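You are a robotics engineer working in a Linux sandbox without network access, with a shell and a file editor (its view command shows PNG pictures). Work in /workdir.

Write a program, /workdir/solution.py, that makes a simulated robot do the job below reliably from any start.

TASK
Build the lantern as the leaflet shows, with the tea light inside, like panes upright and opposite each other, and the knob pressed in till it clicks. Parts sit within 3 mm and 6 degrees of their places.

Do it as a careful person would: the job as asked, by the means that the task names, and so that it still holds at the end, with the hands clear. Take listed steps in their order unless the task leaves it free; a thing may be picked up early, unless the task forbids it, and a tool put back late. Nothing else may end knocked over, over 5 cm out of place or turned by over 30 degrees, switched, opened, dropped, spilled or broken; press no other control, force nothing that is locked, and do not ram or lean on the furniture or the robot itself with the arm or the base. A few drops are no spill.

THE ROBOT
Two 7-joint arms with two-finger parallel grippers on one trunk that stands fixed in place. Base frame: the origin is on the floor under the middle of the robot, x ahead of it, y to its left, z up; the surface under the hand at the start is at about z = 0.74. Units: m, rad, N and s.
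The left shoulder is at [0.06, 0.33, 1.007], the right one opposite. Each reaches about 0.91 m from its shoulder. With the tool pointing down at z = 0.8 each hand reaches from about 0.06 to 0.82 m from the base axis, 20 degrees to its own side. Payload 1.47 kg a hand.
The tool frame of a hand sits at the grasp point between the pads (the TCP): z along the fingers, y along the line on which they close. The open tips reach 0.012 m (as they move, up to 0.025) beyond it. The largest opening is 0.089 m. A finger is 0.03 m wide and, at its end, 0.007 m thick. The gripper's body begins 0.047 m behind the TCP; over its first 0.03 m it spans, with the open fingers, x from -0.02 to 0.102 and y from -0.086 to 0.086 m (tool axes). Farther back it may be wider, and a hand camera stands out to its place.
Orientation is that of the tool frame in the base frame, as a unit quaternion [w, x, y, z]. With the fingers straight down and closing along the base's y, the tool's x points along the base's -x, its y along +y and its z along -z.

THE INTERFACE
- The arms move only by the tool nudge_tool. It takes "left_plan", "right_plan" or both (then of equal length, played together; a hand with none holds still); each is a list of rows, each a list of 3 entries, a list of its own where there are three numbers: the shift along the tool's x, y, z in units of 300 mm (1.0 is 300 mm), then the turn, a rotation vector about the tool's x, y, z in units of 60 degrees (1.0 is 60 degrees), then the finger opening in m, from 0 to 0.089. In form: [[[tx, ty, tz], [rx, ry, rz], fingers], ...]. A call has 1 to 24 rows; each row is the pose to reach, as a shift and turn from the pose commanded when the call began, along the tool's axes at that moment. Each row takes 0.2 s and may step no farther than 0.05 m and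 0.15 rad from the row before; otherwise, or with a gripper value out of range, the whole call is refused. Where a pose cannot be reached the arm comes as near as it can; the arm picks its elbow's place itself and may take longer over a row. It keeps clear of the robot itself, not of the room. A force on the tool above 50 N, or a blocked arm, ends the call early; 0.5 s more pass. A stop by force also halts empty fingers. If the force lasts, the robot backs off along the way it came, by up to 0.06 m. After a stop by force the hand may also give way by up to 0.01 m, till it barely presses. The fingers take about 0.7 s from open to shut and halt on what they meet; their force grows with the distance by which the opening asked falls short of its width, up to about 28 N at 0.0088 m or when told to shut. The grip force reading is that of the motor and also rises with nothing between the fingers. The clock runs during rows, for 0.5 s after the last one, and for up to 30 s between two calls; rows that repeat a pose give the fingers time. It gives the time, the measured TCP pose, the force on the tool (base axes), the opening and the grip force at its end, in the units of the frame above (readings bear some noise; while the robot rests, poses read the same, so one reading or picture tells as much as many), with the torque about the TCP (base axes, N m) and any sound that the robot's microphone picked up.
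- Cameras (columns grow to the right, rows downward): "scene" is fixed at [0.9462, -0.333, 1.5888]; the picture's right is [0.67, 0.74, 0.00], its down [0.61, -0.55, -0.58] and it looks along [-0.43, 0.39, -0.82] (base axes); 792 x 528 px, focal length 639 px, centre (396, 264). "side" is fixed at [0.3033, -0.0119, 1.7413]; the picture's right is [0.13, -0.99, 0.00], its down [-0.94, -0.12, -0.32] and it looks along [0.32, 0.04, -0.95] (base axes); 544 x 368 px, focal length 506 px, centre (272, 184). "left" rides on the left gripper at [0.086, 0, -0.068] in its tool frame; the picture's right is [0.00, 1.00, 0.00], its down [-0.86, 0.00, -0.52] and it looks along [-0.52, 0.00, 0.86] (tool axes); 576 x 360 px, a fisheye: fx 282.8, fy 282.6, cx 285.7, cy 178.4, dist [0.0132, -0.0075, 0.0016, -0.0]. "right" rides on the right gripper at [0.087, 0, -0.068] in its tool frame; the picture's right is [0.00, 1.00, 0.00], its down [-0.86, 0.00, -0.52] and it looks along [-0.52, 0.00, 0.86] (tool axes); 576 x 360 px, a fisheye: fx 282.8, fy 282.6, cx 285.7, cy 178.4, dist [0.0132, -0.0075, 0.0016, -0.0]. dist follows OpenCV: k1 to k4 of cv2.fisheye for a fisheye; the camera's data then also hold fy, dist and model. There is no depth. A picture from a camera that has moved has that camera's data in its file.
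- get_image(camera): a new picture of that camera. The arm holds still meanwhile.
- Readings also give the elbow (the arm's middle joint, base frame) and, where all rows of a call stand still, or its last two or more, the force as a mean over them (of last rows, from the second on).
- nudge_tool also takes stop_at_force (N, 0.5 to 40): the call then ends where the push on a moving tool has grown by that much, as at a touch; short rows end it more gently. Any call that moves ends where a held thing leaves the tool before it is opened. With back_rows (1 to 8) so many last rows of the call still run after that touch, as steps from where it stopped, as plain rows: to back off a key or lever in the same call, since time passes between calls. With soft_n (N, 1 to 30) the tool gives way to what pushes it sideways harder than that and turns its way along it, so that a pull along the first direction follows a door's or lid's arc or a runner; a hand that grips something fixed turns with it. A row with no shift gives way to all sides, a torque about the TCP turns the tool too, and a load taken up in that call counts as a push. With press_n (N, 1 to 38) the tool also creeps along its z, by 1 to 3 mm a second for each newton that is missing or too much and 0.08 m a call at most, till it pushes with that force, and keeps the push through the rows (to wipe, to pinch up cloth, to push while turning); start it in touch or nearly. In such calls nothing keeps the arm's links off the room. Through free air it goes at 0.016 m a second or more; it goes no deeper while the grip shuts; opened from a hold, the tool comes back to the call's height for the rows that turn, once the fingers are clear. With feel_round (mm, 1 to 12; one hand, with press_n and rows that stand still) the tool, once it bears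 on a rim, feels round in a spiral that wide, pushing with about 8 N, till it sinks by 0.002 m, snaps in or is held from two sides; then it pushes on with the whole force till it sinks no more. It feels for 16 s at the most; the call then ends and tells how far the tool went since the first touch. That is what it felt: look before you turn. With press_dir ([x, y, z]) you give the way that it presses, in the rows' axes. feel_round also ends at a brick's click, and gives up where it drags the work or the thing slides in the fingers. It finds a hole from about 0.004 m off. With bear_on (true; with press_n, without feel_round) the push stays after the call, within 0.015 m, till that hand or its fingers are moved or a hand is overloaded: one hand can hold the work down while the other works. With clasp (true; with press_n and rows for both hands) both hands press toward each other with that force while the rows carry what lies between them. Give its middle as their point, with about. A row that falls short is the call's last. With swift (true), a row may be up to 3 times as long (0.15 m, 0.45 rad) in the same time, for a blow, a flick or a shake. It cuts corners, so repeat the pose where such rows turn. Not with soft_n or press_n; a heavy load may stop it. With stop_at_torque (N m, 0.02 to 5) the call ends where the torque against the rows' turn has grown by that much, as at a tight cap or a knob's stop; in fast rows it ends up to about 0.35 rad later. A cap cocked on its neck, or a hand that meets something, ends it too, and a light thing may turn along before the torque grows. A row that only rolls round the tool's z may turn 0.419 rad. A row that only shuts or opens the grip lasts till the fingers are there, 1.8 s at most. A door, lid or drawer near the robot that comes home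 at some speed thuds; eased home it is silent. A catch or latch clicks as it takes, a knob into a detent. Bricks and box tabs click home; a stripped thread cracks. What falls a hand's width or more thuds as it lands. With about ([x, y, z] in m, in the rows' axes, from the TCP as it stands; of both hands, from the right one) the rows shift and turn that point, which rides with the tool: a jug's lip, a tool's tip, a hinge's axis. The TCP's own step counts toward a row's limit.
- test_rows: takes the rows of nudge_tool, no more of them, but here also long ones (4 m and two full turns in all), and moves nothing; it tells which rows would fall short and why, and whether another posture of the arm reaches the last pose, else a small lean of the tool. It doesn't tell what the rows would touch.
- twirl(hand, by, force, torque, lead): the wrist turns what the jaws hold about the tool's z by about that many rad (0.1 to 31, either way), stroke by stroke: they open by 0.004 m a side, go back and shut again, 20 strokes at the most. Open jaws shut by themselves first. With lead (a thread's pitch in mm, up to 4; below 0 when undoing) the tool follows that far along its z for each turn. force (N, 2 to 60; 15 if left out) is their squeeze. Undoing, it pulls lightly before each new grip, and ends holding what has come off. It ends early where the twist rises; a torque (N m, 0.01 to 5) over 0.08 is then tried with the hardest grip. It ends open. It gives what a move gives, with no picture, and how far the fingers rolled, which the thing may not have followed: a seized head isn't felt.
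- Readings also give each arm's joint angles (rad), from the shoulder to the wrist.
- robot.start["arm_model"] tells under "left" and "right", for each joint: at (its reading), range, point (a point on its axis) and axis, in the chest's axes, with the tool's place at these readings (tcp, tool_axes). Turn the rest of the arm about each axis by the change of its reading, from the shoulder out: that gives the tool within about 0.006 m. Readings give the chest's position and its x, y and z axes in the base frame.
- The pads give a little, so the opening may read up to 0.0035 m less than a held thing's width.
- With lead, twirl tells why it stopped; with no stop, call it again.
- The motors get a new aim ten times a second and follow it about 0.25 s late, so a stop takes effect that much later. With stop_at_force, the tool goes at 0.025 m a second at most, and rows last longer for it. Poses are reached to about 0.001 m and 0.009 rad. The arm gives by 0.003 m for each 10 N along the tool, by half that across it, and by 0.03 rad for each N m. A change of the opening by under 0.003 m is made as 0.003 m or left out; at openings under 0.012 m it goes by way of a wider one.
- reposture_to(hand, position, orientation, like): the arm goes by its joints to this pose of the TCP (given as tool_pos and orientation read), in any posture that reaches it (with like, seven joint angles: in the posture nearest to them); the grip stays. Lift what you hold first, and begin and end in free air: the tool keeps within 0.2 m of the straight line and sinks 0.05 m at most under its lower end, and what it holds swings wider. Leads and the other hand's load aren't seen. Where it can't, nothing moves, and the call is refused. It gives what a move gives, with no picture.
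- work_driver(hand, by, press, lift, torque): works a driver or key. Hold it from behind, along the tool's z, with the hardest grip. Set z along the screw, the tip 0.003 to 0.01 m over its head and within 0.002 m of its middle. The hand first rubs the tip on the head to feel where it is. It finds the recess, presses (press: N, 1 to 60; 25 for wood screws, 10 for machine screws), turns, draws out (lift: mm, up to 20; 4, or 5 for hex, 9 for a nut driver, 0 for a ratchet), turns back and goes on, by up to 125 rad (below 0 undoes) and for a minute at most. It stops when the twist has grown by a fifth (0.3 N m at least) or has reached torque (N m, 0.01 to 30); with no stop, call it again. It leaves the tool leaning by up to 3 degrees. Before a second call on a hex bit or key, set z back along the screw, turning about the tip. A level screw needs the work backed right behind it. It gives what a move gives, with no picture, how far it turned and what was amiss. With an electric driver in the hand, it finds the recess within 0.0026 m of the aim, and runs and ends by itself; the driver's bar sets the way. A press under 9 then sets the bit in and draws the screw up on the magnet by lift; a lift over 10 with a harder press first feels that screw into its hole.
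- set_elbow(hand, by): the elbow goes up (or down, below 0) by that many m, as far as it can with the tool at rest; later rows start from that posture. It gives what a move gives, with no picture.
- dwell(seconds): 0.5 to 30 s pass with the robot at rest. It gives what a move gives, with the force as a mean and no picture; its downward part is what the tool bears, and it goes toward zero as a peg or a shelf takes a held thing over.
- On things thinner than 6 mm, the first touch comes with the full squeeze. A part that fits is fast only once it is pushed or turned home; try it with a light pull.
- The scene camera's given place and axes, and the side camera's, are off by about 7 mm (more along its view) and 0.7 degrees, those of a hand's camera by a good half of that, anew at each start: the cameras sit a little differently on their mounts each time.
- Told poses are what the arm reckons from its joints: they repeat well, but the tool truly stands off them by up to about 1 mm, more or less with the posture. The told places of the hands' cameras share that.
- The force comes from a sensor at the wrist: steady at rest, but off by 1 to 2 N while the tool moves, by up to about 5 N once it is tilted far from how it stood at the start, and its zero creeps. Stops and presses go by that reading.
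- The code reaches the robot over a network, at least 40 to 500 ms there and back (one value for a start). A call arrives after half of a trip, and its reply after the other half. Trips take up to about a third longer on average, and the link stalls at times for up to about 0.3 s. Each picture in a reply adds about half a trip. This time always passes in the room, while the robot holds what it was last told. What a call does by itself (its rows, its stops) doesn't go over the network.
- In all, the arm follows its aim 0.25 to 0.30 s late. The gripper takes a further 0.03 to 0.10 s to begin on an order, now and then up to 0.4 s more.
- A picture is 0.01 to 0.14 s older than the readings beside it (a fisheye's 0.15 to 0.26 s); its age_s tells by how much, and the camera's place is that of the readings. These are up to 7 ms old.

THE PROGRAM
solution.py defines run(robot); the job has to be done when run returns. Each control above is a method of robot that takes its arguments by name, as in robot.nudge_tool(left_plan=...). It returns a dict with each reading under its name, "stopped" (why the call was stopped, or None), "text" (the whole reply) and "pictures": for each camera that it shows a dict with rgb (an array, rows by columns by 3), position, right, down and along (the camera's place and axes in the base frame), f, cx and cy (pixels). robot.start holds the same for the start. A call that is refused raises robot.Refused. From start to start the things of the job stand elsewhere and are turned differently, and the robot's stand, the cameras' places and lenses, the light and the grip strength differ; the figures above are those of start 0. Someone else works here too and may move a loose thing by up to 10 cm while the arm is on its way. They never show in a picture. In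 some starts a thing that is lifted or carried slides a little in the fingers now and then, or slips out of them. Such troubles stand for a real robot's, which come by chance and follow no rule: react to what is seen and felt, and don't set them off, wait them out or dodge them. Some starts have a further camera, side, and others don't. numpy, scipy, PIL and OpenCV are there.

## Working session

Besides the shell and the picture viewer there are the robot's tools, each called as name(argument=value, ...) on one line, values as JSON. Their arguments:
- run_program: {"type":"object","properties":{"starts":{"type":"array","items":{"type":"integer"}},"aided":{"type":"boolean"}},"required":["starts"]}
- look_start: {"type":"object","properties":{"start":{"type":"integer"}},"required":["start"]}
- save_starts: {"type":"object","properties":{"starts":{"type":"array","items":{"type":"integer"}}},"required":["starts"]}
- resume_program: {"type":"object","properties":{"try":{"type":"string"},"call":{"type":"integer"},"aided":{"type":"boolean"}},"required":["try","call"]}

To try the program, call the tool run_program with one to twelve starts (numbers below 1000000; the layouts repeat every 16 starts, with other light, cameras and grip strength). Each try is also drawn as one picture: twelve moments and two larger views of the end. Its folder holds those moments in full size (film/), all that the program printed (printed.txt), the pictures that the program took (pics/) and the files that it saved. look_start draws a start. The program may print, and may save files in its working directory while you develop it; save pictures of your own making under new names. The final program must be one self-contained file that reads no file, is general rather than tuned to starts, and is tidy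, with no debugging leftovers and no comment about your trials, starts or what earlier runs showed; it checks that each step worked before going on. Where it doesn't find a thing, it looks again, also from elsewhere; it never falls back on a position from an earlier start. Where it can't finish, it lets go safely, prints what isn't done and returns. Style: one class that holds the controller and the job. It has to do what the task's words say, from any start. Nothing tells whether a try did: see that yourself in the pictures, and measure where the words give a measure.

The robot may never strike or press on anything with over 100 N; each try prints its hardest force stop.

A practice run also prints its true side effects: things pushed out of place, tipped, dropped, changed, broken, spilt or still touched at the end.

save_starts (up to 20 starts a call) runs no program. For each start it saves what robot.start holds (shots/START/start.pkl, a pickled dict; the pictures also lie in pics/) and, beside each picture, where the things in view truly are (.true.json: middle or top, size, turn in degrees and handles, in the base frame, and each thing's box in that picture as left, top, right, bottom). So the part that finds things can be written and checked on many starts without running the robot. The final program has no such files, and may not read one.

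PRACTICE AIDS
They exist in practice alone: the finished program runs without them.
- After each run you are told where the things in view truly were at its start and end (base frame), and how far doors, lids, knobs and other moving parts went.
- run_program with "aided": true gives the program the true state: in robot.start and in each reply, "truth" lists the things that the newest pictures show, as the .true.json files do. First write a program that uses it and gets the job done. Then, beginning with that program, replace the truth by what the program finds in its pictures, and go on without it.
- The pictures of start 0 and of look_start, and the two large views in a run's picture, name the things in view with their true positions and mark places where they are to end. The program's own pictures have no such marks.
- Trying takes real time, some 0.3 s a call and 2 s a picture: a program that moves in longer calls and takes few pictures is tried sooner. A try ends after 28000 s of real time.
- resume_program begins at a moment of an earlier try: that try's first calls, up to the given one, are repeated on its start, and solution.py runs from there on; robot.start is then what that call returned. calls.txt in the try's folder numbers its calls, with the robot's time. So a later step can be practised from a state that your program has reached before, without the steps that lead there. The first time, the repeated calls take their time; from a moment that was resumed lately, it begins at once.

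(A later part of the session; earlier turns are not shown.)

View /workdir/view/a.png

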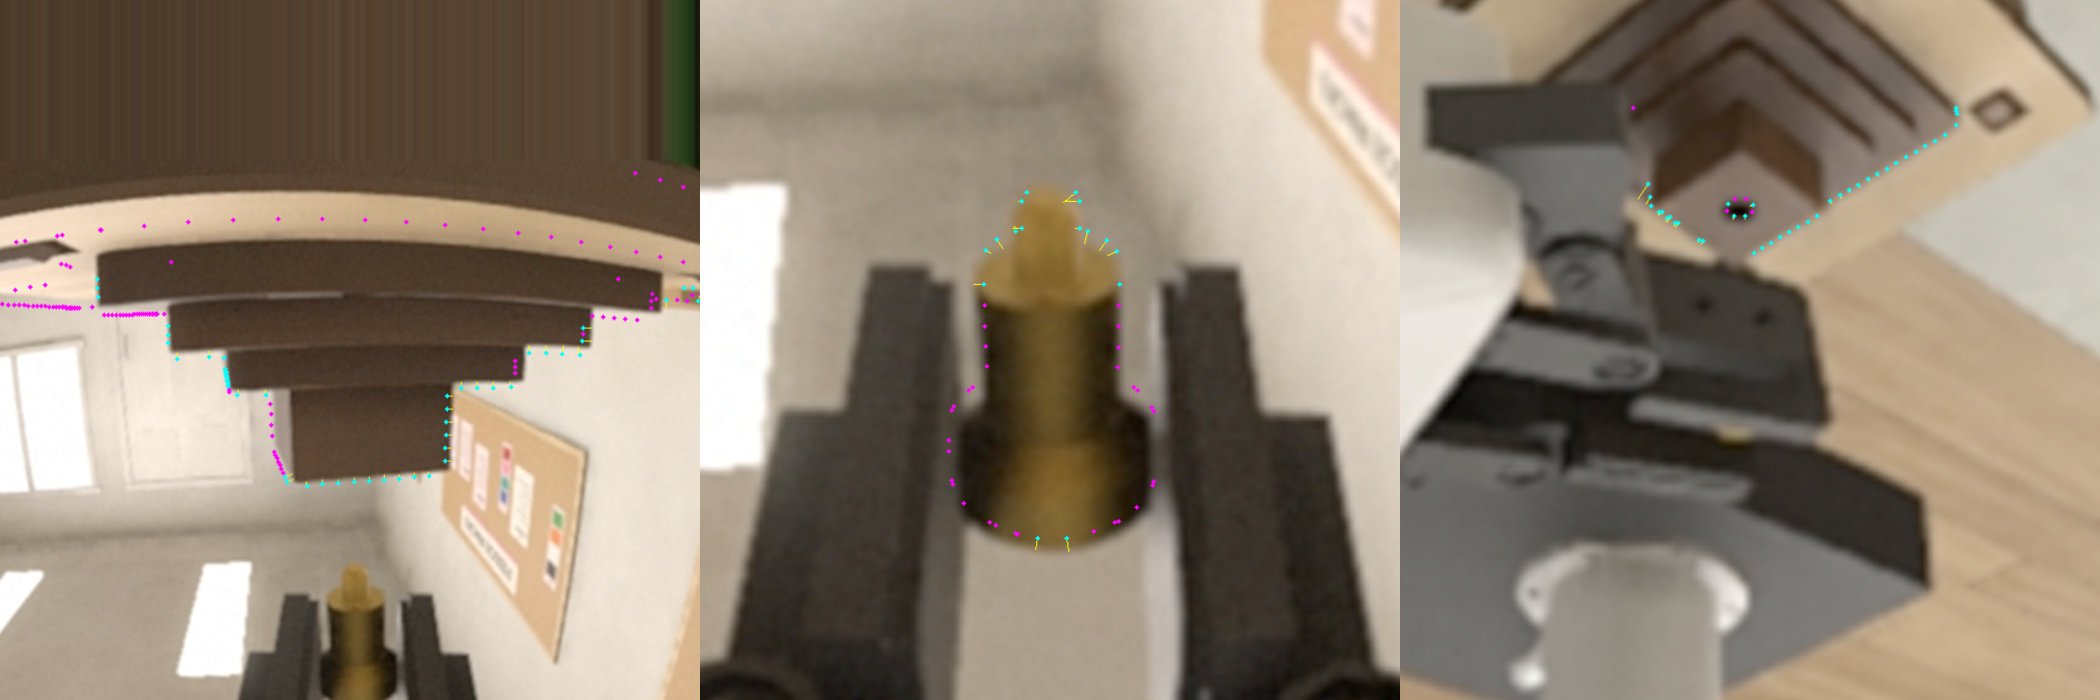

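```bash
cd /workdir && wc -l src/*.py && cat src/10_head.py src/20_parts.py src/25_kinds.py
```

```text
  179 src/10_head.py
   24 src/20_parts.py
  105 src/25_kinds.py
  277 src/30_vision.py
  113 src/40_arm.py
  381 src/50_class.py
  510 src/60_job.py
 1589 total
"""Builds the wooden lantern with two arms, guided by the two hand cameras and by touch.

Lengths are in millimetres and angles in degrees (joints in radians); a pose is a 4 x 4 matrix.
Every thing is modelled as a few coloured convex solids. The models serve to find things in
pictures, to measure them by their edges, and to keep the hands clear of them.
"""
import contextlib
import itertools
from types import SimpleNamespace as Record

import cv2
import numpy as np
from numpy.linalg import inv, norm
from scipy import ndimage
from scipy.spatial import ConvexHull
from scipy.spatial.transform import Rotation

HANDS = ('left', 'right')
TABLE = 740.0
ANY_WAY = (3, 3, 3, 8, 8, 8)
LIGHT, DARK, RED, GREEN, WHITE, BRASS, PLAIN, BLACK = range(8)


def other_hand(hand):
    return HANDS[hand == 'left']


def among(thing, things):
    return any(thing is other for other in things)


def pose(at=(0, 0, 0), turn=(0, 0, 0)):
    result = np.eye(4)
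    result[:3, :3] = Rotation.from_rotvec(turn, degrees=True).as_matrix()
    result[:3, 3] = at
    return result


def yawed(angle, at=(0, 0, 0)):
    return pose(at, (0, 0, angle))


def raised(height):
    return pose((0, 0, height))


def moved(by, points):
    return np.asarray(points, float) @ by[:3, :3].T + by[:3, 3]


def turn_of(matrix):
    return Rotation.from_matrix(matrix[..., :3, :3]).as_rotvec(degrees=True)


def levelled(where, height):
    return yawed(np.degrees(np.arctan2(where[1, 0], where[0, 0])), (*where[:2, 3], height))


def carry(things, goal):
    """Moves things as one, the first of them to a goal."""
    change = goal @ inv(things[0].pose)
    for thing in things:
        thing.pose = change @ thing.pose


def unit(vectors):
    return vectors / (norm(vectors, axis=-1, keepdims=True) + 1e-12)


def slab(width, depth, low, high, at=(0, 0), corner=0.0):
    """Vertices of a box, its upright edges cut back by corner."""
    return [(at[0] + sx * (width / 2 - a), at[1] + sy * (depth / 2 - b), z)
            for sx in (-1, 1) for sy in (-1, 1) for z in (low, high) for a, b in {(corner, 0), (0, corner)}]


def lathed(*rings, sides=20):
    """Vertices of a round body through rings of (radius, height)."""
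    angles = np.arange(sides) * 2 * np.pi / sides
    return [(r * np.cos(a), r * np.sin(a), z) for r, z in rings for a in angles]


def shape(*solids):
    """Faces, edge samples and skin samples of solids given as (vertices, side colour, cap colour)."""
    faces, colours, edges, skin = [], [], [], []
    for vertices, side, cap in solids:
        hull = ConvexHull(vertices)
        _, first, face_of = np.unique(hull.equations.round(4) + 0.0, axis=0, return_index=True, return_inverse=True)
        planes, face_of = hull.equations[first], face_of.ravel()
        colour = np.where(abs(planes[:, 2]) > 0.9, cap, side)
        faces.append(planes)
        colours.append(colour)
        for triangle, neighbours, face in zip(hull.points[hull.simplices], hull.neighbors, face_of):
            for k, other in enumerate(face_of[neighbours]):
                a, b = np.delete(triangle, k, 0)
                length = norm(b - a)
                if face < other and length > 1.2:
                    count, trim = int(length // 3) + 1, min(1.5, length / 3) / length
                    for share in trim + (np.arange(count) + 0.5) / count * (1 - 2 * trim):
                        edges.append([*(a + share * (b - a)), *unit(b - a), *planes[face, :3], *planes[other, :3],
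                                      colour[face], colour[other]])
            steps = int(norm(triangle - np.roll(triangle, 1, 0), axis=1).max() // 5) + 1
            mix = np.array([(i, j, steps - i - j) for i in range(steps + 1) for j in range(steps + 1 - i)]) / steps
            skin.append(np.c_[mix @ triangle, np.tile([*planes[face, :3], colour[face]], (len(mix), 1))])
    most = max(map(len, faces))
    skin = np.vstack(skin)
    result = Record(faces=np.array([np.resize(f, (most, 4)) for f in faces]), edges=np.array(edges),
                    colours=np.array([np.resize(c, most) for c in colours]),
                    low=skin[:, :3].min(0), high=skin[:, :3].max(0))
    result.middle, result.radius = (result.low + result.high) / 2, norm(result.high - result.low) / 2
    skin = skin[np.unique(np.c_[skin[:, :3] // 4, skin[:, 3:].round()], axis=0, return_index=True)[1]]
    skin = np.random.default_rng(0).permutation(skin[distance(result, skin[:, :3] + 0.3 * skin[:, 3:6]) > 0])
    result.skin, result.normals, result.tints = skin[:, :3], skin[:, 3:6], skin[:, 6].astype(int)
    result.probes = outline_probes(result)
    return result


def outline_probes(form):
    """Pairs of points just inside and outside a shape's edges: inner, outer, edge, two normals, colour, crease."""
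    edges = form.edges.copy()
    swap = edges[:, 12] > edges[:, 13]
    edges[swap, 6:] = edges[swap][:, [9, 10, 11, 6, 7, 8, 13, 12]]
    points, first, second, crease = edges[:, :3], edges[:, 6:9], edges[:, 9:12], edges[:, 12:13] != edges[:, 13:]
    outward = unit(np.where(crease, second - first * (first * second).sum(1, keepdims=True), first + second))
    inner, outer = points - 3.5 * outward, points + 4 * outward
    inner = np.where(distance(form, inner)[:, None] > 0.1, points - 2 * outward, inner)
    keep = (edges[:, 12] < PLAIN) & (distance(form, outer) > np.where(crease[:, 0], 0.5, 2))
    keep &= ~crease[:, 0] | (distance(form, inner + 0.3 * first) > 0)
    return np.random.default_rng(0).permutation(np.c_[inner, outer, points, first, second, edges[:, 12], crease][keep])[:120]


def distance(form, points):
    """How far points lie outside a shape, measured square to its faces; below zero inside."""
    heights = points @ form.faces.reshape(-1, 4)[:, :3].T + form.faces[..., 3].ravel()
    return heights.reshape(len(points), *form.faces.shape[:2]).max(2).min(1)


def cast(things, origin, rays):
    """Depth and colour of what rays from origin meet first; PLAIN where they meet no thing."""
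    depth, colour = np.full(len(rays), np.inf), np.full(len(rays), PLAIN)
    for thing in things:
        form, start = thing.shape, moved(inv(thing.pose), origin)
        local = rays @ thing.pose[:3, :3]
        near = np.flatnonzero(norm(np.cross(local, form.middle - start), axis=1) < form.radius)
        if not len(near):
            continue
        slope = (local[near] @ form.faces.reshape(-1, 4)[:, :3].T).reshape(len(near), *form.faces.shape[:2]) + 1e-12
        reach = -(form.faces[..., :3] @ start + form.faces[..., 3]) / slope
        entries = np.where(slope < 0, reach, -np.inf)
        enter = entries.max(2)
        enter[(enter > np.where(slope > 0, reach, np.inf).min(2)) | (enter < 0)] = np.inf
        rows, solid = np.arange(len(near)), enter.argmin(1)
        nearer = enter[rows, solid] < depth[near]
        depth[near[nearer]] = enter[rows, solid][nearer]
        colour[near[nearer]] = form.colours[solid, entries[rows, solid].argmax(1)][nearer]
    return depth, colour


def project(view, points):
    """Pixels of points in a fisheye view."""
    local = (points - view.pose[:3, 3]) @ view.pose[:3, :3]
    aside = np.hypot(local[..., 0], local[..., 1]) + 1e-9
    angle = np.arctan2(aside, local[..., 2])
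    bent = angle * np.polyval(view.lens, np.minimum(angle, 1.4) ** 2)
    return local[..., :2] * (bent / aside)[..., None] * view.focal + view.centre


def rays_of(view, pixels):
    flat = (pixels - view.centre) / view.focal
    angle = bent = norm(flat, axis=-1) + 1e-9
    for _ in range(4):
        angle = bent / np.polyval(view.lens, angle ** 2)
    return np.concatenate([flat * (np.sin(angle) / bent)[..., None], np.cos(angle)[..., None]], -1) @ view.pose[:3, :3].T


def sample(image, pixels):
    """Interpolated values of an image at a table of pixels."""
    return cv2.remap(image, pixels.astype(np.float32), None, cv2.INTER_CUBIC, borderMode=cv2.BORDER_REPLICATE)


# The parts. Each has its origin in the middle of the face that it stands on in the lantern.
CORNERS = [(-42, -42), (42, -42), (42, 42), (-42, 42)]
SHAPES = {
    'base': shape((slab(119.2, 119.2, 0, 14, corner=5), BLACK, LIGHT),
                  *[(slab(9, 9, 13, 14.05, at), LIGHT, BLACK) for at in CORNERS]),
    'tea light': shape((lathed((18.7, 0), (18.7, 22.3)), PLAIN, WHITE),
                       (lathed((2.5, 22.3), (4.5, 27.5), (4, 32), (0.8, 41.5), sides=10), BRASS, BRASS)),
    'post': shape((slab(18, 18, 0, 105), DARK, DARK), (slab(8, 8, -8, 113), DARK, DARK)),
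    'red pane': shape((slab(73, 3, 0, 104), RED, RED)),
    'green pane': shape((slab(73, 3, 0, 104), GREEN, GREEN)),
    'frame': shape(*[(moved(yawed(90 * k), slab(118.8, 31.9, 0, 7, (0, 43.45), 0)), BLACK, LIGHT) for k in range(4)],
                   *[(slab(10, 10, -0.05, 7.05, at), LIGHT, BLACK) for at in CORNERS]),
    'roof': shape((slab(52, 52, -6, 0), DARK, DARK), (slab(71.6, 71.6, 0, 6, corner=2), DARK, DARK),
                  (slab(57.6, 57.6, 6, 12, corner=2), DARK, DARK), (slab(43, 43, 12, 18, corner=2), DARK, DARK),
                  (slab(26, 26, 18, 34), DARK, DARK), (lathed((3.1, 33), (3.1, 34.05), sides=8), DARK, BLACK)),
    'knob': shape((lathed((1.7, -6), (2.4, -5), (2.4, 0), sides=10), BRASS, BRASS),
                  (lathed((5.5, 0), (5.5, 15), sides=16), BRASS, BRASS),
                  (lathed((7, 14), (9, 16), (9, 21.5), (6.5, 24), sides=16), BRASS, BRASS)),
    'post block': shape((slab(256, 56, 0, 16, corner=3), LIGHT, LIGHT)),
    'pane block': shape((slab(200, 100, 0, 23, corner=3), LIGHT, LIGHT)),
    'frame rest': shape((slab(110, 110, 0, 13), BLACK, BLACK)),
}


def pinch(point, yaws, width, bites, spare=16, swings=range(-180, 180, 10), cost=0):
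    """Grasps about a point of a part: the tool's pose in the part's frame, for each way round, swing and depth."""
    return [Record(tool=pose(point) @ yawed(yaw) @ pose(turn=(0, 180 + swing, 0)) @ raised(bite - finger_tip(width)),
                   width=width, opening=min(89, width + spare), cost=cost + 9 * rank)
            for yaw in yaws for swing in swings for rank, bite in enumerate(bites)]


def finger_tip(opening):
    """How far the finger tips reach beyond the grasp point."""
    return np.sqrt(55 ** 2 - (opening / 2 - 9) ** 2) - 30


def lying(turn, height, span, step):
    return [(yawed(yaw) @ pose(turn=turn), TABLE + height) for yaw in np.arange(0, span, step)]


def kind(count, rests, fallen=(), grasps=(), turns=(0,), flip=None, depth=0, play=0.0, shorts=(0,)):
    """Describes things of which there are count.

    rests and fallen are their attitudes as laid out and as they may come to lie. The turns about the upright,
    and the flip, leave a part looking the same. It goes into its seat by depth, has some sideways play there,
    and is let go one of the shorts above it.
    """
    return Record(count=count, rests=rests, fallen=list(fallen), grasps=grasps, turns=turns,
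                  flips=[np.eye(4)] + [flip] * (flip is not None), depth=depth, play=play, shorts=shorts)


def errand_to(goal, cost=0, slot=None, turn=0, short=0, via=()):
    """Where a part is to go: into a slot, with a turn and let go short of its seat, or on to the table, via some poses."""
    return Record(goal=goal, cost=cost, slot=slot, turn=turn, short=short, via=via)


def turned_over(height, axis):
    return raised(height) @ pose(turn=180 * unit(np.array(axis, float)))


def rim_grasps(offset, height, *details):
    """Grasps across any one side of a square ring."""
    return [Record(**{**vars(grasp), 'tool': yawed(turn) @ grasp.tool})
            for turn in QUARTERS for grasp in pinch((0, offset, height), (0, 180), *details, (-10, 0, 10))]


def end_grasps(rest, middle, length):
    """Grasps from above that take a lying part by its two ends, with the middle or the side of the fingers."""
    return [Record(tool=inv(rest) @ yawed(yaw, (middle, aside, 0.8 + finger_tip(length))) @ pose(turn=(0, 180, 0)),
                   width=length, opening=length + 14, cost=60 + abs(aside)) for yaw in (90, 270) for aside in (0, -8, 8)]


UPRIGHT, QUARTERS, ALL_ROUND = (0, 0, 0), range(0, 360, 90), range(0, 360, 15)
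PANE = kind(2, lying(UPRIGHT, 5, 180, 4), lying((90, 0, 0), 1.5, 360, 4),
            pinch((0, 0, 90), (0, 180), 3, (18, 10), 20)
            + [grasp for height in (92, 52, 14) for grasp in pinch((0, 0, height), (90, 270), 73, (6, 1.2), 7, cost=40)],
            (0, 180), depth=113, play=0.6, shorts=(22, 46, 72))
KINDS = {
    'frame': kind(1, lying(UPRIGHT, 14, 90, 5), lying(UPRIGHT, 0, 90, 5), rim_grasps(43.45, 3.5, 32, (2.6, 0), 14),
                  QUARTERS, turned_over(7, (1, 0, 0)), depth=8, play=1.6),
    'base': kind(1, lying(UPRIGHT, 0, 90, 5), (), rim_grasps(36.6, 10, 46.5, (2.5, 0), 7), QUARTERS),
    'post': kind(4, lying(UPRIGHT, 16, 90, 15), lying((0, 90, 0), 9, 180, 4),
                 pinch((0, 0, 95), QUARTERS, 18, (20, 12, 7, 2, -3)) + pinch((0, 0, 109), QUARTERS, 8, (3,), cost=90),
                 flip=turned_over(105, (1, 1, 0)), depth=8, play=1.0),
    'red pane': PANE,
    'green pane': PANE,
    'roof': kind(1, lying(UPRIGHT, 6, 90, 8), lying((180, 0, 0), 34, 90, 8) + lying((129, 0, 0), 31.5, 360, 8),
                 pinch((0, 0, 26), QUARTERS, 26, (6.5, 3, 0), 20) + pinch((0, 0, 3), QUARTERS, 71.6, (3, -8), 14, cost=90)
                 + pinch((0, 0, 16.5), QUARTERS, 71.6, (8,), 14, (-90, -80, 80, 90), cost=90),
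                 QUARTERS, depth=6, play=1.4),
    'tea light': kind(1, lying(UPRIGHT, 0, 1, 1), lying((0, 90, 0), 19, 360, 15) + lying((0, 133, 0), 28.9, 360, 15),
                      pinch((0, 0, 14), ALL_ROUND, 38, (4, 0), 18, range(-180, 180, 15)), ALL_ROUND, depth=9, play=1.6),
    'knob': kind(1, lying((0, 79, 0), 5.4, 360, 12), lying((180, 0, 0), 24, 1, 1),
                 pinch((0, 0, 19), range(0, 360, 30), 18, (7.5, 5, 2.5), 14) + end_grasps(pose((0, 0, 5.4), (0, 79, 0)), 9, 30),
                 ALL_ROUND, depth=6, play=1.0),
    'post block': kind(1, lying(UPRIGHT, 0, 180, 3)),
    'pane block': kind(1, lying(UPRIGHT, 0, 180, 4)),
    'frame rest': kind(1, ()),
}
TUMBLED = [(pose(turn=turn), None) for turn in Rotation.random(1500, 0).as_rotvec(degrees=True)]
# The leaflet's steps: each part and its place on the base. A post's grooves face its own x and y.
LEAFLET = [('tea light', raised(5)),
           *[('post', yawed(90 * k, (*at, 14))) for k, at in enumerate(CORNERS)],
           *[('red pane', yawed(0, (0, y, 14))) for y in (-42, 42)],
           *[('green pane', yawed(90, (x, 0, 14))) for x in (-42, 42)],
           ('frame', raised(119)), ('roof', raised(126)), ('knob', raised(160))]
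# Where a part is tried if it does not go in, in units of its play.
TRIALS = [(0, 0), (0, 0), (0, 1), (0, -1), (1, 0), (-1, 0), (1, 1), (-1, -1), (1, -1), (-1, 1)]


def table_attitudes(name):
    spec, skin = KINDS[name], SHAPES[name].skin
    return [(turn, height) for turn, height in spec.rests + spec.fallen if moved(turn, skin)[:, 2].min() + height < TABLE + 1]


def bedded(part):
    """A part's pose, made exact if it is close to lying on the bare table. A round part on its side gets its y level."""
    spec, where = KINDS[part.kind], part.pose
    if spec.turns == ALL_ROUND and abs(where[2, 2]) < 0.99:
        where = where @ yawed(np.degrees(np.arctan2(-where[2, 1], -where[2, 0])))
    middle = moved(where, part.shape.middle)
    for (turn, height), flip, spin in itertools.product(table_attitudes(part.kind), spec.flips, QUARTERS):
        up = (where @ flip @ yawed(spin))[:3, :3] @ turn[2, :3]
        gap = middle[2] - height - moved(turn, part.shape.middle)[2]
        if up[2] > 0.995 and abs(gap) < 2.5:
            return pose(middle - (0, 0, gap), np.degrees(np.cross(up, (0, 0, 1)))) @ pose(-middle) @ where
    return where
```

```bash
cd /workdir && cat src/30_vision.py src/40_arm.py
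```

```text
FINGER = shape((slab(30, 7, -19, 0, (0, 3.5)), BLACK, BLACK), (slab(30, 12.5, -43, -19, (0, 6.25)), BLACK, BLACK),
               (slab(30, 16, -43, -42, (0, 8)) + slab(30, 43, -70, -62, (0, 21.5)), BLACK, BLACK))
PALM = shape((slab(42, 104, -80, -47), BLACK, BLACK), (slab(84, 116, -160, -75, corner=20), BLACK, BLACK),
             (slab(32, 50, -135, -80, (-50, 0)), BLACK, BLACK), (lathed((52, -300), (52, -160), sides=8), BLACK, BLACK))
CAMERA = shape((slab(84, 70, -115, -47, (62, 0)), BLACK, BLACK))


def gripper(tool, opening, camera=True):
    finger = pose((0, opening / 2, finger_tip(opening)))
    pieces = [(FINGER, tool @ finger), (FINGER, tool @ yawed(180) @ finger), (PALM, tool)] + [(CAMERA, tool)] * camera
    return [Record(shape=form, pose=where) for form, where in pieces]


def sigmoid(x):
    return 1 / (1 + np.exp(-np.clip(x, -30, 30)))


def read_colours(view, rgb):
    """Gives a view its picture, balanced on the table's colour, and each pixel's likeness to each material."""
    height, width = rgb.shape[:2]
    eye = view.pose[:3, 3]
    rays = rays_of(view, np.stack(np.mgrid[1:height:3, 1:width:3][::-1], -1))
    hidden = np.isfinite(cast(view.rig, eye, rays.reshape(-1, 3))[0]).reshape(rays.shape[:2])
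    hidden |= rays @ view.pose[:3, 2] < 0.5
    ground = eye + rays * ((TABLE - eye[2]) / np.minimum(rays[..., 2:], -0.01))
    smooth = cv2.GaussianBlur(rgb.astype(np.float32), (0, 0), 0.8) + 0.5
    logs = np.log(smooth[1::3, 1::3])
    chroma, tint = logs[..., ::2] - logs[..., 1:2], np.array([0.02, -0.1])
    bare = ~hidden & (logs[..., 1] > np.percentile(logs[..., 1], 90) - 0.9)
    near = bare & (abs(ground[..., 0] - 570) < 200) & (abs(ground[..., 1]) < 600)
    for window in (0.11, 0.05, 0.03):
        alike = norm(chroma - tint, axis=-1) < window
        alike &= near if (near & alike).sum() > 300 else bare
        tint = np.median(chroma[alike], 0) if alike.any() else tint
    table = np.exp((np.median(logs[..., 1][alike]) if alike.any() else 5) + np.insert(tint, 1, 0)).astype(np.float32)
    view.image = rgb / table
    view.hidden = cv2.resize(ndimage.binary_dilation(hidden).astype(np.uint8), (width, height)) > 0
    logs = np.log(smooth / table + 0.05)
    level = logs[..., 1]
    r, b = logs[..., 0] - level, logs[..., 2] - level
    red, green = sigmoid((r + 0.55 * b - 0.27) / 0.025), sigmoid((-r - 0.15 * b - 0.07) / 0.015)
    brass = sigmoid((-b - 0.39) / 0.03) * sigmoid((level + 0.95) / 0.08) * (1 - green)
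    wood = sigmoid((r - 0.3 * b - 0.125) / 0.018) * (1 - red) * (1 - green) * (1 - brass)
    pale = sigmoid((level - 3 * b - 3.45 * r + 0.48) / 0.08)
    black = sigmoid((-level - 1.75) / 0.12)
    plain = np.clip(1 - wood - red - green - brass, 0, 1) * sigmoid((level + 1) / 0.1)
    weight = cv2.resize(plain, None, fx=0.25, fy=0.25, interpolation=cv2.INTER_AREA) + 1e-4
    around = cv2.GaussianBlur(weight * cv2.resize(level, weight.shape[::-1]), (0, 0), 7) / cv2.GaussianBlur(weight, (0, 0), 7)
    white = plain * sigmoid((level - cv2.resize(around, (width, height)) + 3 * (r + b) - 0.14) / 0.05)
    view.belief = np.stack([wood * pale, wood * (1 - pale) * (1 - black), red, green, white, brass, plain, black], -1)


def in_picture(view, pixels, margin=4):
    return ((pixels > margin) & (pixels < np.array(view.image.shape[1::-1]) - 1 - margin)).all(-1)


def look_up(table, pixels, *channel):
    columns = np.clip(pixels[..., 0].round().astype(int), 0, table.shape[1] - 1)
    return table[(np.clip(pixels[..., 1].round().astype(int), 0, table.shape[0] - 1), columns, *channel)]


def expected_edges(view, thing, scenery):
    """The edge samples of a thing that part two materials in a view: points, normals and the two colours."""
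    eye, edges = view.pose[:3, 3], thing.shape.edges
    sight = moved(inv(thing.pose), eye) - edges[:, :3]
    first, second = (sight * edges[:, 6:9]).sum(1) > 0, (sight * edges[:, 9:12]).sum(1) > 0
    edges = edges[(first != second) | (first & (edges[:, 12] != edges[:, 13]))]
    points = moved(thing.pose, edges[:, :3])
    pixels = project(view, points)
    along = project(view, moved(thing.pose, edges[:, :3] + 0.2 * edges[:, 3:6])) - pixels
    keep = in_picture(view, pixels, 6)
    points, pixels, normals = points[keep], pixels[keep], unit(along[keep])[:, ::-1] * (1, -1)
    probes = pixels[:, None] + np.array([0, -2.0, -0.5, 0.5, 2.0])[:, None] * normals[:, None]
    depth, colour = (a.reshape(-1, 5) for a in cast(scenery + view.rig, eye, rays_of(view, probes).reshape(-1, 3)))
    keep = ((depth[:, 0] > norm(points - eye, axis=1) - 0.7) & (colour[:, 1] == colour[:, 2])
            & (colour[:, 3] == colour[:, 4]) & (colour[:, 2] != colour[:, 3]) & (colour[:, 2:4].min(1) < PLAIN))
    return points[keep], normals[keep], colour[keep, 2:4]


def trace_edges(view, pixels, normals, colours, reach):
    """Seeks each edge along its normal: the offset in pixels, its likeness to the one expected, its bright side."""
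    steps = np.arange(-reach - 2, reach + 2.1, 0.5)
    line = pixels[:, None] + steps[:, None] * normals[:, None]
    profile = sum(sample(view.image, line + k * normals[:, None, ::-1] * (1, -1)) for k in (-1, 0, 1)) / 3
    slope = ndimage.gaussian_filter1d(profile, 1.3, axis=1, order=1, mode='nearest')
    strength = norm(slope, axis=2)
    before, after = (look_up(view.belief, line, colours[:, k:k + 1]) for k in (0, 1))
    known = colours < PLAIN
    likeness = np.maximum((before[:, :-8] - before[:, 8:]) * known[:, :1], (after[:, 8:] - after[:, :-8]) * known[:, 1:])
    middle = strength[:, 4:-4]
    peaks = (middle >= strength[:, 3:-5]) & (middle >= strength[:, 5:-3])
    score = np.clip(likeness, 0, 1) * peaks * np.sqrt(middle) * np.exp(-0.5 * (steps[4:-4] / (reach + 1)) ** 2)
    rows, best = np.arange(len(pixels)), score.argmax(1)
    a, b, c = (strength[rows, best + k] for k in (3, 4, 5))
    offset = steps[best + 4] + 0.25 * np.clip((a - c) / np.minimum(a - 2 * b + c, -1e-9), -1, 1)
    return offset, (likeness * peaks)[rows, best], np.sign(slope[rows, best + 4].sum(1))


def fit(group, scenery, views, spread, reaches=(6, 3, 2), axes=None, mount=None):
    """Moves a group of things as one until their edges lie on those in the views.

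    spread is the doubt about the present pose: shifts and turns in the given axes. With mount, the
    camera's seat on the hand is adjusted as well. Returns the share of edge samples that agree.
    """
    if axes is None:
        axes = pose(moved(group[0].pose, group[0].shape.middle))
    scenery = group + [thing for thing in scenery if not among(thing, group)]
    starts = [inv(axes) @ thing.pose for thing in group]
    stiffness = 1 / np.r_[spread, 0.3, (4, 4, 8, 0.8, 0.8, 0.8) if mount is not None else [1e-6] * 6] ** 2
    state, support = np.zeros(13), 0.0
    for reach in reaches:
        centre, marks = axes @ pose(state[:3], state[3:6]), []
        for view in views:
            found = [expected_edges(view, thing, scenery) for thing in group]
            points, normals, colours = (np.concatenate(column) for column in zip(*found))
            if len(points) > 3:
                pixels = project(view, points)
                offset, likeness, bright = trace_edges(view, pixels, normals, colours, reach)
                marks.append((view, moved(inv(centre), points), normals, (pixels * normals).sum(1) + offset,
                              np.clip(likeness * 2 - 0.3, 0, 1), bright))
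        if not marks:
            return 0.0
        for scale in np.geomspace(reach / 2, reach / 5, 4):
            matrix, vector, agree = np.diag(stiffness), -stiffness * state, []
            for view, local, normals, seen, trust, bright in marks:
                points = moved(centre, local)
                across = (project(view, points + 0.1 * np.eye(4, 3, -1)[:, None]) * normals).sum(2)
                miss, gradient = seen - across[0] - state[6] * bright, (across[1:] - across[0]).T / 0.1
                levers = [np.radians(np.cross(points - about[:3, 3], gradient)) for about in (centre, view.pose)]
                rows = np.c_[gradient @ axes[:3, :3], levers[0] @ axes[:3, :3], bright,
                             -gradient @ view.pose[:3, :3], -levers[1] @ view.pose[:3, :3]]
                weight = trust / (1 + (miss / scale) ** 2) ** 1.5 * min(1, 25 / len(miss)) / 0.2 ** 2
                matrix += rows.T @ (rows * weight[:, None])
                vector += rows.T @ (miss * weight)
                agree.append((trust > 0.3) & (abs(miss) < 1.1))
            state += np.linalg.solve(matrix, vector)
            centre, support = axes @ pose(state[:3], state[3:6]), np.concatenate(agree)
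            for view in views if mount is not None else ():
                view.pose = view.told @ mount @ pose(state[7:10], state[10:])
        for thing, start in zip(group, starts):
            thing.pose = centre @ start
    if mount is not None:
        mount[:] = mount @ pose(state[7:10], state[10:])
    return support.sum() / (len(support) + 4)


def visible(view, points, scenery):
    sight = points - view.pose[:3, 3]
    return in_picture(view, project(view, points)) & (
        cast(scenery + view.rig, view.pose[:3, 3], unit(sight))[0] > norm(sight, axis=1) - 1)


def filling(thing, scenery, views):
    """The share of a thing's visible skin that has the colour it should have, and how much of its skin shows in all."""
    chosen = np.flatnonzero(thing.shape.tints < PLAIN)[:250]
    points, total, count = moved(thing.pose, thing.shape.skin[chosen]), 0.0, 1.0
    for view in views:
        facing = -(unit(points - view.pose[:3, 3]) * (thing.shape.normals[chosen] @ thing.pose[:3, :3].T)).sum(1)
        weight = np.clip(facing, 0, 1) * visible(view, points, scenery + [thing])
        total += weight @ look_up(view.belief, project(view, points), thing.shape.tints[chosen])
        count += weight.sum()
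    return total / count, count / len(chosen)


def carve(views, known, height, step=4.0):
    """For each material and each cell over the table that the known things don't hide: how well all views agree on it."""
    low, high = (340, -560, TABLE + 2), (860, 660, TABLE + height)
    cells = np.stack(np.meshgrid(*[np.arange(a, b, step, np.float32) for a, b in zip(low, high)], indexing='ij'), -1)
    points = cells.reshape(-1, 3)
    total, count = np.zeros((len(points), PLAIN), np.float32), np.zeros(len(points), np.float32)
    for view in views:
        shown = np.stack([cv2.dilate(view.belief[..., k], np.ones((3, 3))) for k in range(PLAIN)], -1)
        evidence = np.log(np.minimum(shown + 0.2 * (1 - view.belief[..., PLAIN:BLACK]) + 0.02, 1))
        rays = rays_of(view, 3.0 * np.stack(np.indices(view.hidden[::3, ::3].shape)[::-1], -1))
        depth = ndimage.minimum_filter(cast(known, view.pose[:3, 3], rays.reshape(-1, 3))[0].reshape(rays.shape[:2]), 2)
        ranges = norm(points - view.pose[:3, 3], axis=1)
        near = np.flatnonzero(ranges < 600)
        pixels = project(view, points[near])
        seen = in_picture(view, pixels, 1) & ~look_up(view.hidden, pixels) & (ranges[near] < look_up(depth, pixels / 3))
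        total[near[seen]] += look_up(evidence, pixels[seen])
        count[near[seen]] += 1
    agreement = np.exp(total / np.maximum(count, 1)[:, None]) * (count[:, None] >= 2)
    return Record(points=points, agreement=agreement, size=np.array(cells.shape[:3]), low=np.array(low), step=step)


def outline_scores(form, poses, views):
    """For many poses of a shape: how well its outline parts its own colour from the rest in the views."""
    probes, total, count = form.probes, 0.0, 25.0
    colours = probes[:, 15].astype(int)
    for view in views:
        eye = np.einsum('hji,hj->hi', poses[:, :3, :3], view.pose[:3, 3] - poses[:, :3, 3])
        first, second = (eye @ n.T > (n * probes[:, 6:9]).sum(1) for n in (probes[:, 9:12], probes[:, 12:15]))
        rows, columns = np.nonzero(np.where(probes[:, 16] > 0, first, first != second) & (norm(eye, axis=1) < 620)[:, None])
        inner, outer = (project(view, (probes[:, k:k + 3] @ poses[:, :3, :3].transpose(0, 2, 1))[rows, columns]
                                + poses[rows, :3, 3]) for k in (0, 3))
        seen = in_picture(view, outer, 1) & ~look_up(view.hidden, inner)
        own = look_up(view.belief, inner, colours[columns])
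        total += np.bincount(rows, seen * own * (1 - 0.9 * look_up(view.belief, outer, colours[columns])), len(poses))
        count += np.bincount(rows, seen, len(poses))
    return total / count


def propose(space, form, attitudes):
    """Poses at which a shape lies within carved space; attitudes are (turn, height of its origin or None)."""
    tints = [tint for tint in np.unique(form.tints)[::-1] if tint < PLAIN]
    strides = np.array([space.size[1] * space.size[2], space.size[2], 1])
    seeds = np.flatnonzero(space.agreement[:, tints[0]] > 0.3)
    cells, poses, scores = np.stack(np.unravel_index(seeds, space.size), 1), [np.zeros((0, 4, 4))], [[]]
    for turn, height in attitudes:
        skin, shown = moved(turn, form.skin), form.normals @ turn[2, :3] > -0.5
        own = np.flatnonzero(shown & (form.tints == tints[0]))
        crown = own[norm((skin[own] - (*skin.mean(0)[:2], skin[own, 2].max() - 7)) * (0.1, 0.1, 1), axis=1).argmin()]
        inner = np.concatenate([np.flatnonzero(shown & (form.tints == tint))[:50 // len(tints)] for tint in tints])
        origins = space.points[seeds] - skin[crown]
        if height is None:
            chosen = np.flatnonzero(origins[:, 2] + skin[:, 2].min() > TABLE - 5)
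            chosen = chosen[::len(chosen) * len(attitudes) // 600000 + 1]
        else:
            chosen = np.flatnonzero(abs(origins[:, 2] - height) <= space.step / 2)
            origins[:, 2] = height
        at = cells[chosen, None] + ((skin[inner] - skin[crown]) / space.step).round().astype(int)
        score = space.agreement[np.clip(at, 0, space.size - 1) @ strides, form.tints[inner]].mean(1)
        poses.append(np.tile(turn, ((score > 0.25).sum(), 1, 1)))
        poses[-1][:, :3, 3] = origins[chosen[score > 0.25]]
        scores.append(score[score > 0.25])
    scores = np.concatenate(scores)
    return np.concatenate(poses)[np.argsort(-scores - 0.25 * np.random.default_rng(0).random(len(scores)))[:20000]]


def best_poses(form, poses, views, count, jitter):
    """The few distinct poses that suit the views best, each improved by random trials of the given size."""
    draw, scores, result = np.random.default_rng(0), outline_scores(form, poses, views), []
    middles = poses[:, :3, :3] @ form.middle + poses[:, :3, 3]
    while len(result) < count and len(scores) and scores.max() > 0.08:
        best = poses[scores.argmax()]
        scores[norm(middles - moved(best, form.middle), axis=1) < 14] = 0
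        for size in (1, 0.7, 0.4):
            steps = np.r_[np.zeros((1, 6)), draw.normal(size=(50, 6))] * jitter * size
            trials, middle = np.tile(np.eye(4), (len(steps), 1, 1)), pose(moved(best, form.middle))
            trials[:, :3, :3], trials[:, :3, 3] = Rotation.from_rotvec(steps[:, 3:], degrees=True).as_matrix(), steps[:, :3]
            trials = middle @ trials @ inv(middle) @ best
            marks = outline_scores(form, trials, views)
            best = trials[marks.argmax()]
        result.append((marks.max(), best))
    return [best for _, best in sorted(result, key=lambda entry: -entry[0])]


def groove_turn(post, scenery, views):
    """The turn about a post's length that brings its own x and y onto its two grooved faces, and how sure that is."""
    across, heights, marks = np.arange(-6.5, 6.6, 0.5), np.arange(8, 100, 4.0), np.zeros(4)
    face = np.stack(np.broadcast_arrays(9.0, across, heights[:, None]), -1)
    for view, side in itertools.product(views, range(4)):
        frame = post.pose @ yawed(90 * side)
        points = moved(frame, face)
        sight = moved(inv(frame), view.pose[:3, 3]) - (9, 0, 70)
        clear = visible(view, points[:, 3::10].reshape(-1, 3), scenery).reshape(len(heights), -1).all(1)
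        pixels = project(view, points[clear])
        if clear.sum() >= 8 and sight[0] > 0.15 * norm(sight):
            profile = np.log(np.maximum(sample(view.image, pixels), 0) + 0.05)
            flanks = profile[:, :5].mean(1, keepdims=True) + profile[:, -5:].mean(1, keepdims=True)
            stripe = norm(np.median(profile[:, 8:-8] - flanks / 2, 0), axis=1).max()
            width = norm(pixels[:, -1] - pixels[:, 0], axis=1).mean()
            marks[side] += np.clip(np.log(stripe / 0.25 + 1e-3), -1, 1) * min(1, width / 16) ** 2
    pairs = marks + np.roll(marks, -1)
    return 90 * pairs.argmax(), pairs.max() - np.sort(pairs)[-2]


def upside_down(pane, scenery, views):
    """Whether a pane's motif points down. Star and tree are both open beside their foot and solid beside their tip."""
    marks = []
    for height in (36, 68):
        points = moved(pane.pose, [(x, 0, z) for x in (-10.5, -9.5, 9.5, 10.5) for z in (height - 0.7, height + 0.7)])
        marks.append(sum(np.mean(visible(view, points, scenery) * (look_up(view.belief, project(view, points), pane.shape.tints[0]) - 0.5))
                         * abs(unit(view.pose[:3, 3] - points[0]) @ pane.pose[:3, 1]) for view in views))
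    return marks[0] > marks[1] + 0.15


def arm_of(start, hand):
    """The arm's kinematic chain in the base frame."""
    model, chest = start['arm_model'][hand], pose(np.array(start['chest position']) * 1000)
    chest[:3, :3] = np.array(start['chest axes']).T
    tool = pose(np.array(model['tcp']) * 1000)
    tool[:3, :3] = Rotation.from_matrix(np.array(model['tool_axes']).T).as_matrix()
    return Record(at=np.array(model['at']), limits=np.array(model['range']), tool=chest @ tool,
                  points=moved(chest, np.array(model['point']) * 1000), axes=unit(np.array(model['axis']) @ chest[:3, :3].T))


def forward(arm, joints):
    """Tool poses, joint places and joint axes for rows of joint angles."""
    turn, shift, points, axes = np.tile(np.eye(3), (len(joints), 1, 1)), 0, [], []
    for k in range(7):
        points.append(turn @ arm.points[k] + shift)
        axes.append(turn @ arm.axes[k])
        cross, angle = np.cross(np.eye(3), arm.axes[k]), (joints[:, k] - arm.at[k])[:, None, None]
        turn = turn @ (np.eye(3) + np.sin(angle) * cross + (1 - np.cos(angle)) * (cross @ cross))
        shift = points[-1] - turn @ arm.points[k]
    tools = np.tile(np.eye(4), (len(joints), 1, 1))
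    tools[:, :3, :3], tools[:, :3, 3] = turn @ arm.tool[:3, :3], turn @ arm.tool[:3, 3] + shift
    return tools, np.stack(points, 1), np.stack(axes, 1)


def limbs(arm, joints):
    """For rows of joint angles: balls (x, y, z, radius) that fill the arm, the hand and its camera."""
    tools, points, axes = forward(arm, joints)
    knots = np.stack([points[:, 0], points[:, 2], points[:, 3], points[:, 4] + 342 * axes[:, 4], points[:, 4],
                      points[:, 6] + 97 * axes[:, 6], points[:, 6], tools[:, :3] @ (0, 0, -90, 1),
                      tools[:, :3] @ (86, 0, -75, 1), tools[:, :3, 3]], 1)
    radii = np.broadcast_to(np.array([85, 85, 85, 75, 75, 70, 55, 55, 35, 25])[:, None], (len(joints), 10, 1))
    return ndimage.zoom(np.concatenate([knots, radii], 2), (1, 4.6, 1), order=1)


def solve_from(arm, goals, joints):
    """Joint angles for tool poses, sought from the given ones; rows are NaN where a pose is out of easy reach."""
    joints, ease = joints.copy(), np.array([1, 1, 0.05, 1, 0.6, 1, 1])
    for _ in range(22):
        tools, points, axes = forward(arm, joints)
        miss = np.c_[(goals - tools)[:, :3, 3] / 300,
                     np.radians(turn_of(goals[:, :3, :3] @ tools[:, :3, :3].transpose(0, 2, 1)))]
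        rates = np.concatenate([np.cross(axes, tools[:, None, :3, 3] - points) / 300, axes], 2) * ease[:, None]
        step = ease * (rates @ np.linalg.solve(rates.transpose(0, 2, 1) @ rates + 3e-4 * np.eye(6), miss[..., None]))[..., 0]
        joints += step / np.maximum(1, abs(step).max(1, keepdims=True) / 0.4)
        joints[:, 3] = np.maximum(joints[:, 3], 0.5)
    good = (norm(miss, axis=1) < 0.003) & (joints[:, 3] > 0.62)
    good &= ((joints > arm.limits[:, 0] + 0.12) & (joints < arm.limits[:, 1] - 0.12)).all(1)
    return np.where(good[:, None], joints, np.nan)


def solve(arm, goals):
    """Joint angles for tool poses with the elbow up, trying a few postures in turn."""
    result = np.full((len(goals), 7), np.nan)
    outward = goals[:, :3, 3] - 200 * goals[:, :3, 2] - arm.points[0]
    for swivel, wrist in ((0, 0), (0, 1.1), (0, -1.1), (0.6, 0), (-0.6, 0)):
        todo = np.flatnonzero(np.isnan(result[:, 0]) & (norm(outward, axis=1) < 790))
        if len(todo):
            joints = np.tile([0, 0.3, swivel, 1.7, wrist, 1.0, 0], (len(todo), 1))
            joints[:, 0] = np.arctan2(outward[todo, 1], outward[todo, 0]) * np.sign(arm.axes[0, 2]) - swivel
            tools, _, axes = forward(arm, joints)
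            twist = Rotation.from_matrix(goals[todo, :3, :3] @ tools[:, :3, :3].transpose(0, 2, 1)).as_quat(True)
            joints[:, 6] = 2 * np.arctan2((twist[:, :3] * axes[:, 6]).sum(1), twist[:, 3])
            result[todo] = solve_from(arm, goals[todo], joints)
    return result


def strain(joints):
    """The cost of postures: stretched, twisted or near the end of the wrist's turn."""
    return (25 * np.maximum(0, 0.95 - joints[..., 3]) + 5 * abs(joints[..., 2]) + 3 * abs(joints[..., 4])
            + 15 * np.maximum(0, abs(joints[..., 6]) - 2.5))


def downward(yaw, pitch=0, at=(0, 0, 0)):
    """A tool pose with the fingers down; at yaw 0 its camera is on the robot's side."""
    return yawed(yaw, at) @ pose(turn=(0, 180 + pitch, 0))


def lean_of(tools):
    return np.degrees(np.arccos(np.clip(-tools[..., 2, 2], -1, 1)))


def thinned(way, shift, turn):
    """Poses picked from a dense way, with steps up to the given sizes, and shorter ones near its ends."""
    left = np.cumsum(np.r_[0, norm(np.diff(way[::-1, :3, 3], axis=0), axis=1)])[::-1]
    picked = [way[0]]
    for before, tool, rest in zip(way, way[1:], left[1:]):
        longest = min(shift, 12 + 0.4 * min(rest, left[0] - rest))
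        if norm((tool - picked[-1])[:3, 3]) > longest or norm(turn_of(inv(tool) @ picked[-1])) > turn:
            picked.append(before)
    return picked[1:] + [way[-1]]


def gap_between(pieces, obstacles, limit=30.0):
    """The least distance from some things to the table and to other things."""
    gap = limit
    for piece in pieces:
        form, centre = piece.shape, moved(piece.pose, piece.shape.middle)
        if centre[2] - form.radius < TABLE + gap:
            gap = min(gap, (form.skin @ piece.pose[2, :3]).min() + piece.pose[2, 3] - TABLE)
        for other in obstacles:
            if norm(moved(other.pose, other.shape.middle) - centre) < form.radius + other.shape.radius + gap:
                points = moved(inv(piece.pose) @ other.pose, other.shape.skin)
                points = points[((points > form.low - limit) & (points < form.high + limit)).all(1)]
                gap = min(gap, distance(form, points).min()) if len(points) else gap
    return gap


def overreach(pieces):
    """How far things reach into the back of the table, where the leaflet and the boxes stand."""
    points = np.vstack([moved(piece.pose, piece.shape.skin[:150]) for piece in pieces])
    return max(0, (points[:, 0] - 770 - 0.35 * (points[:, 2] - TABLE))[points[:, 2] < TABLE + 290].max(initial=0))
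```

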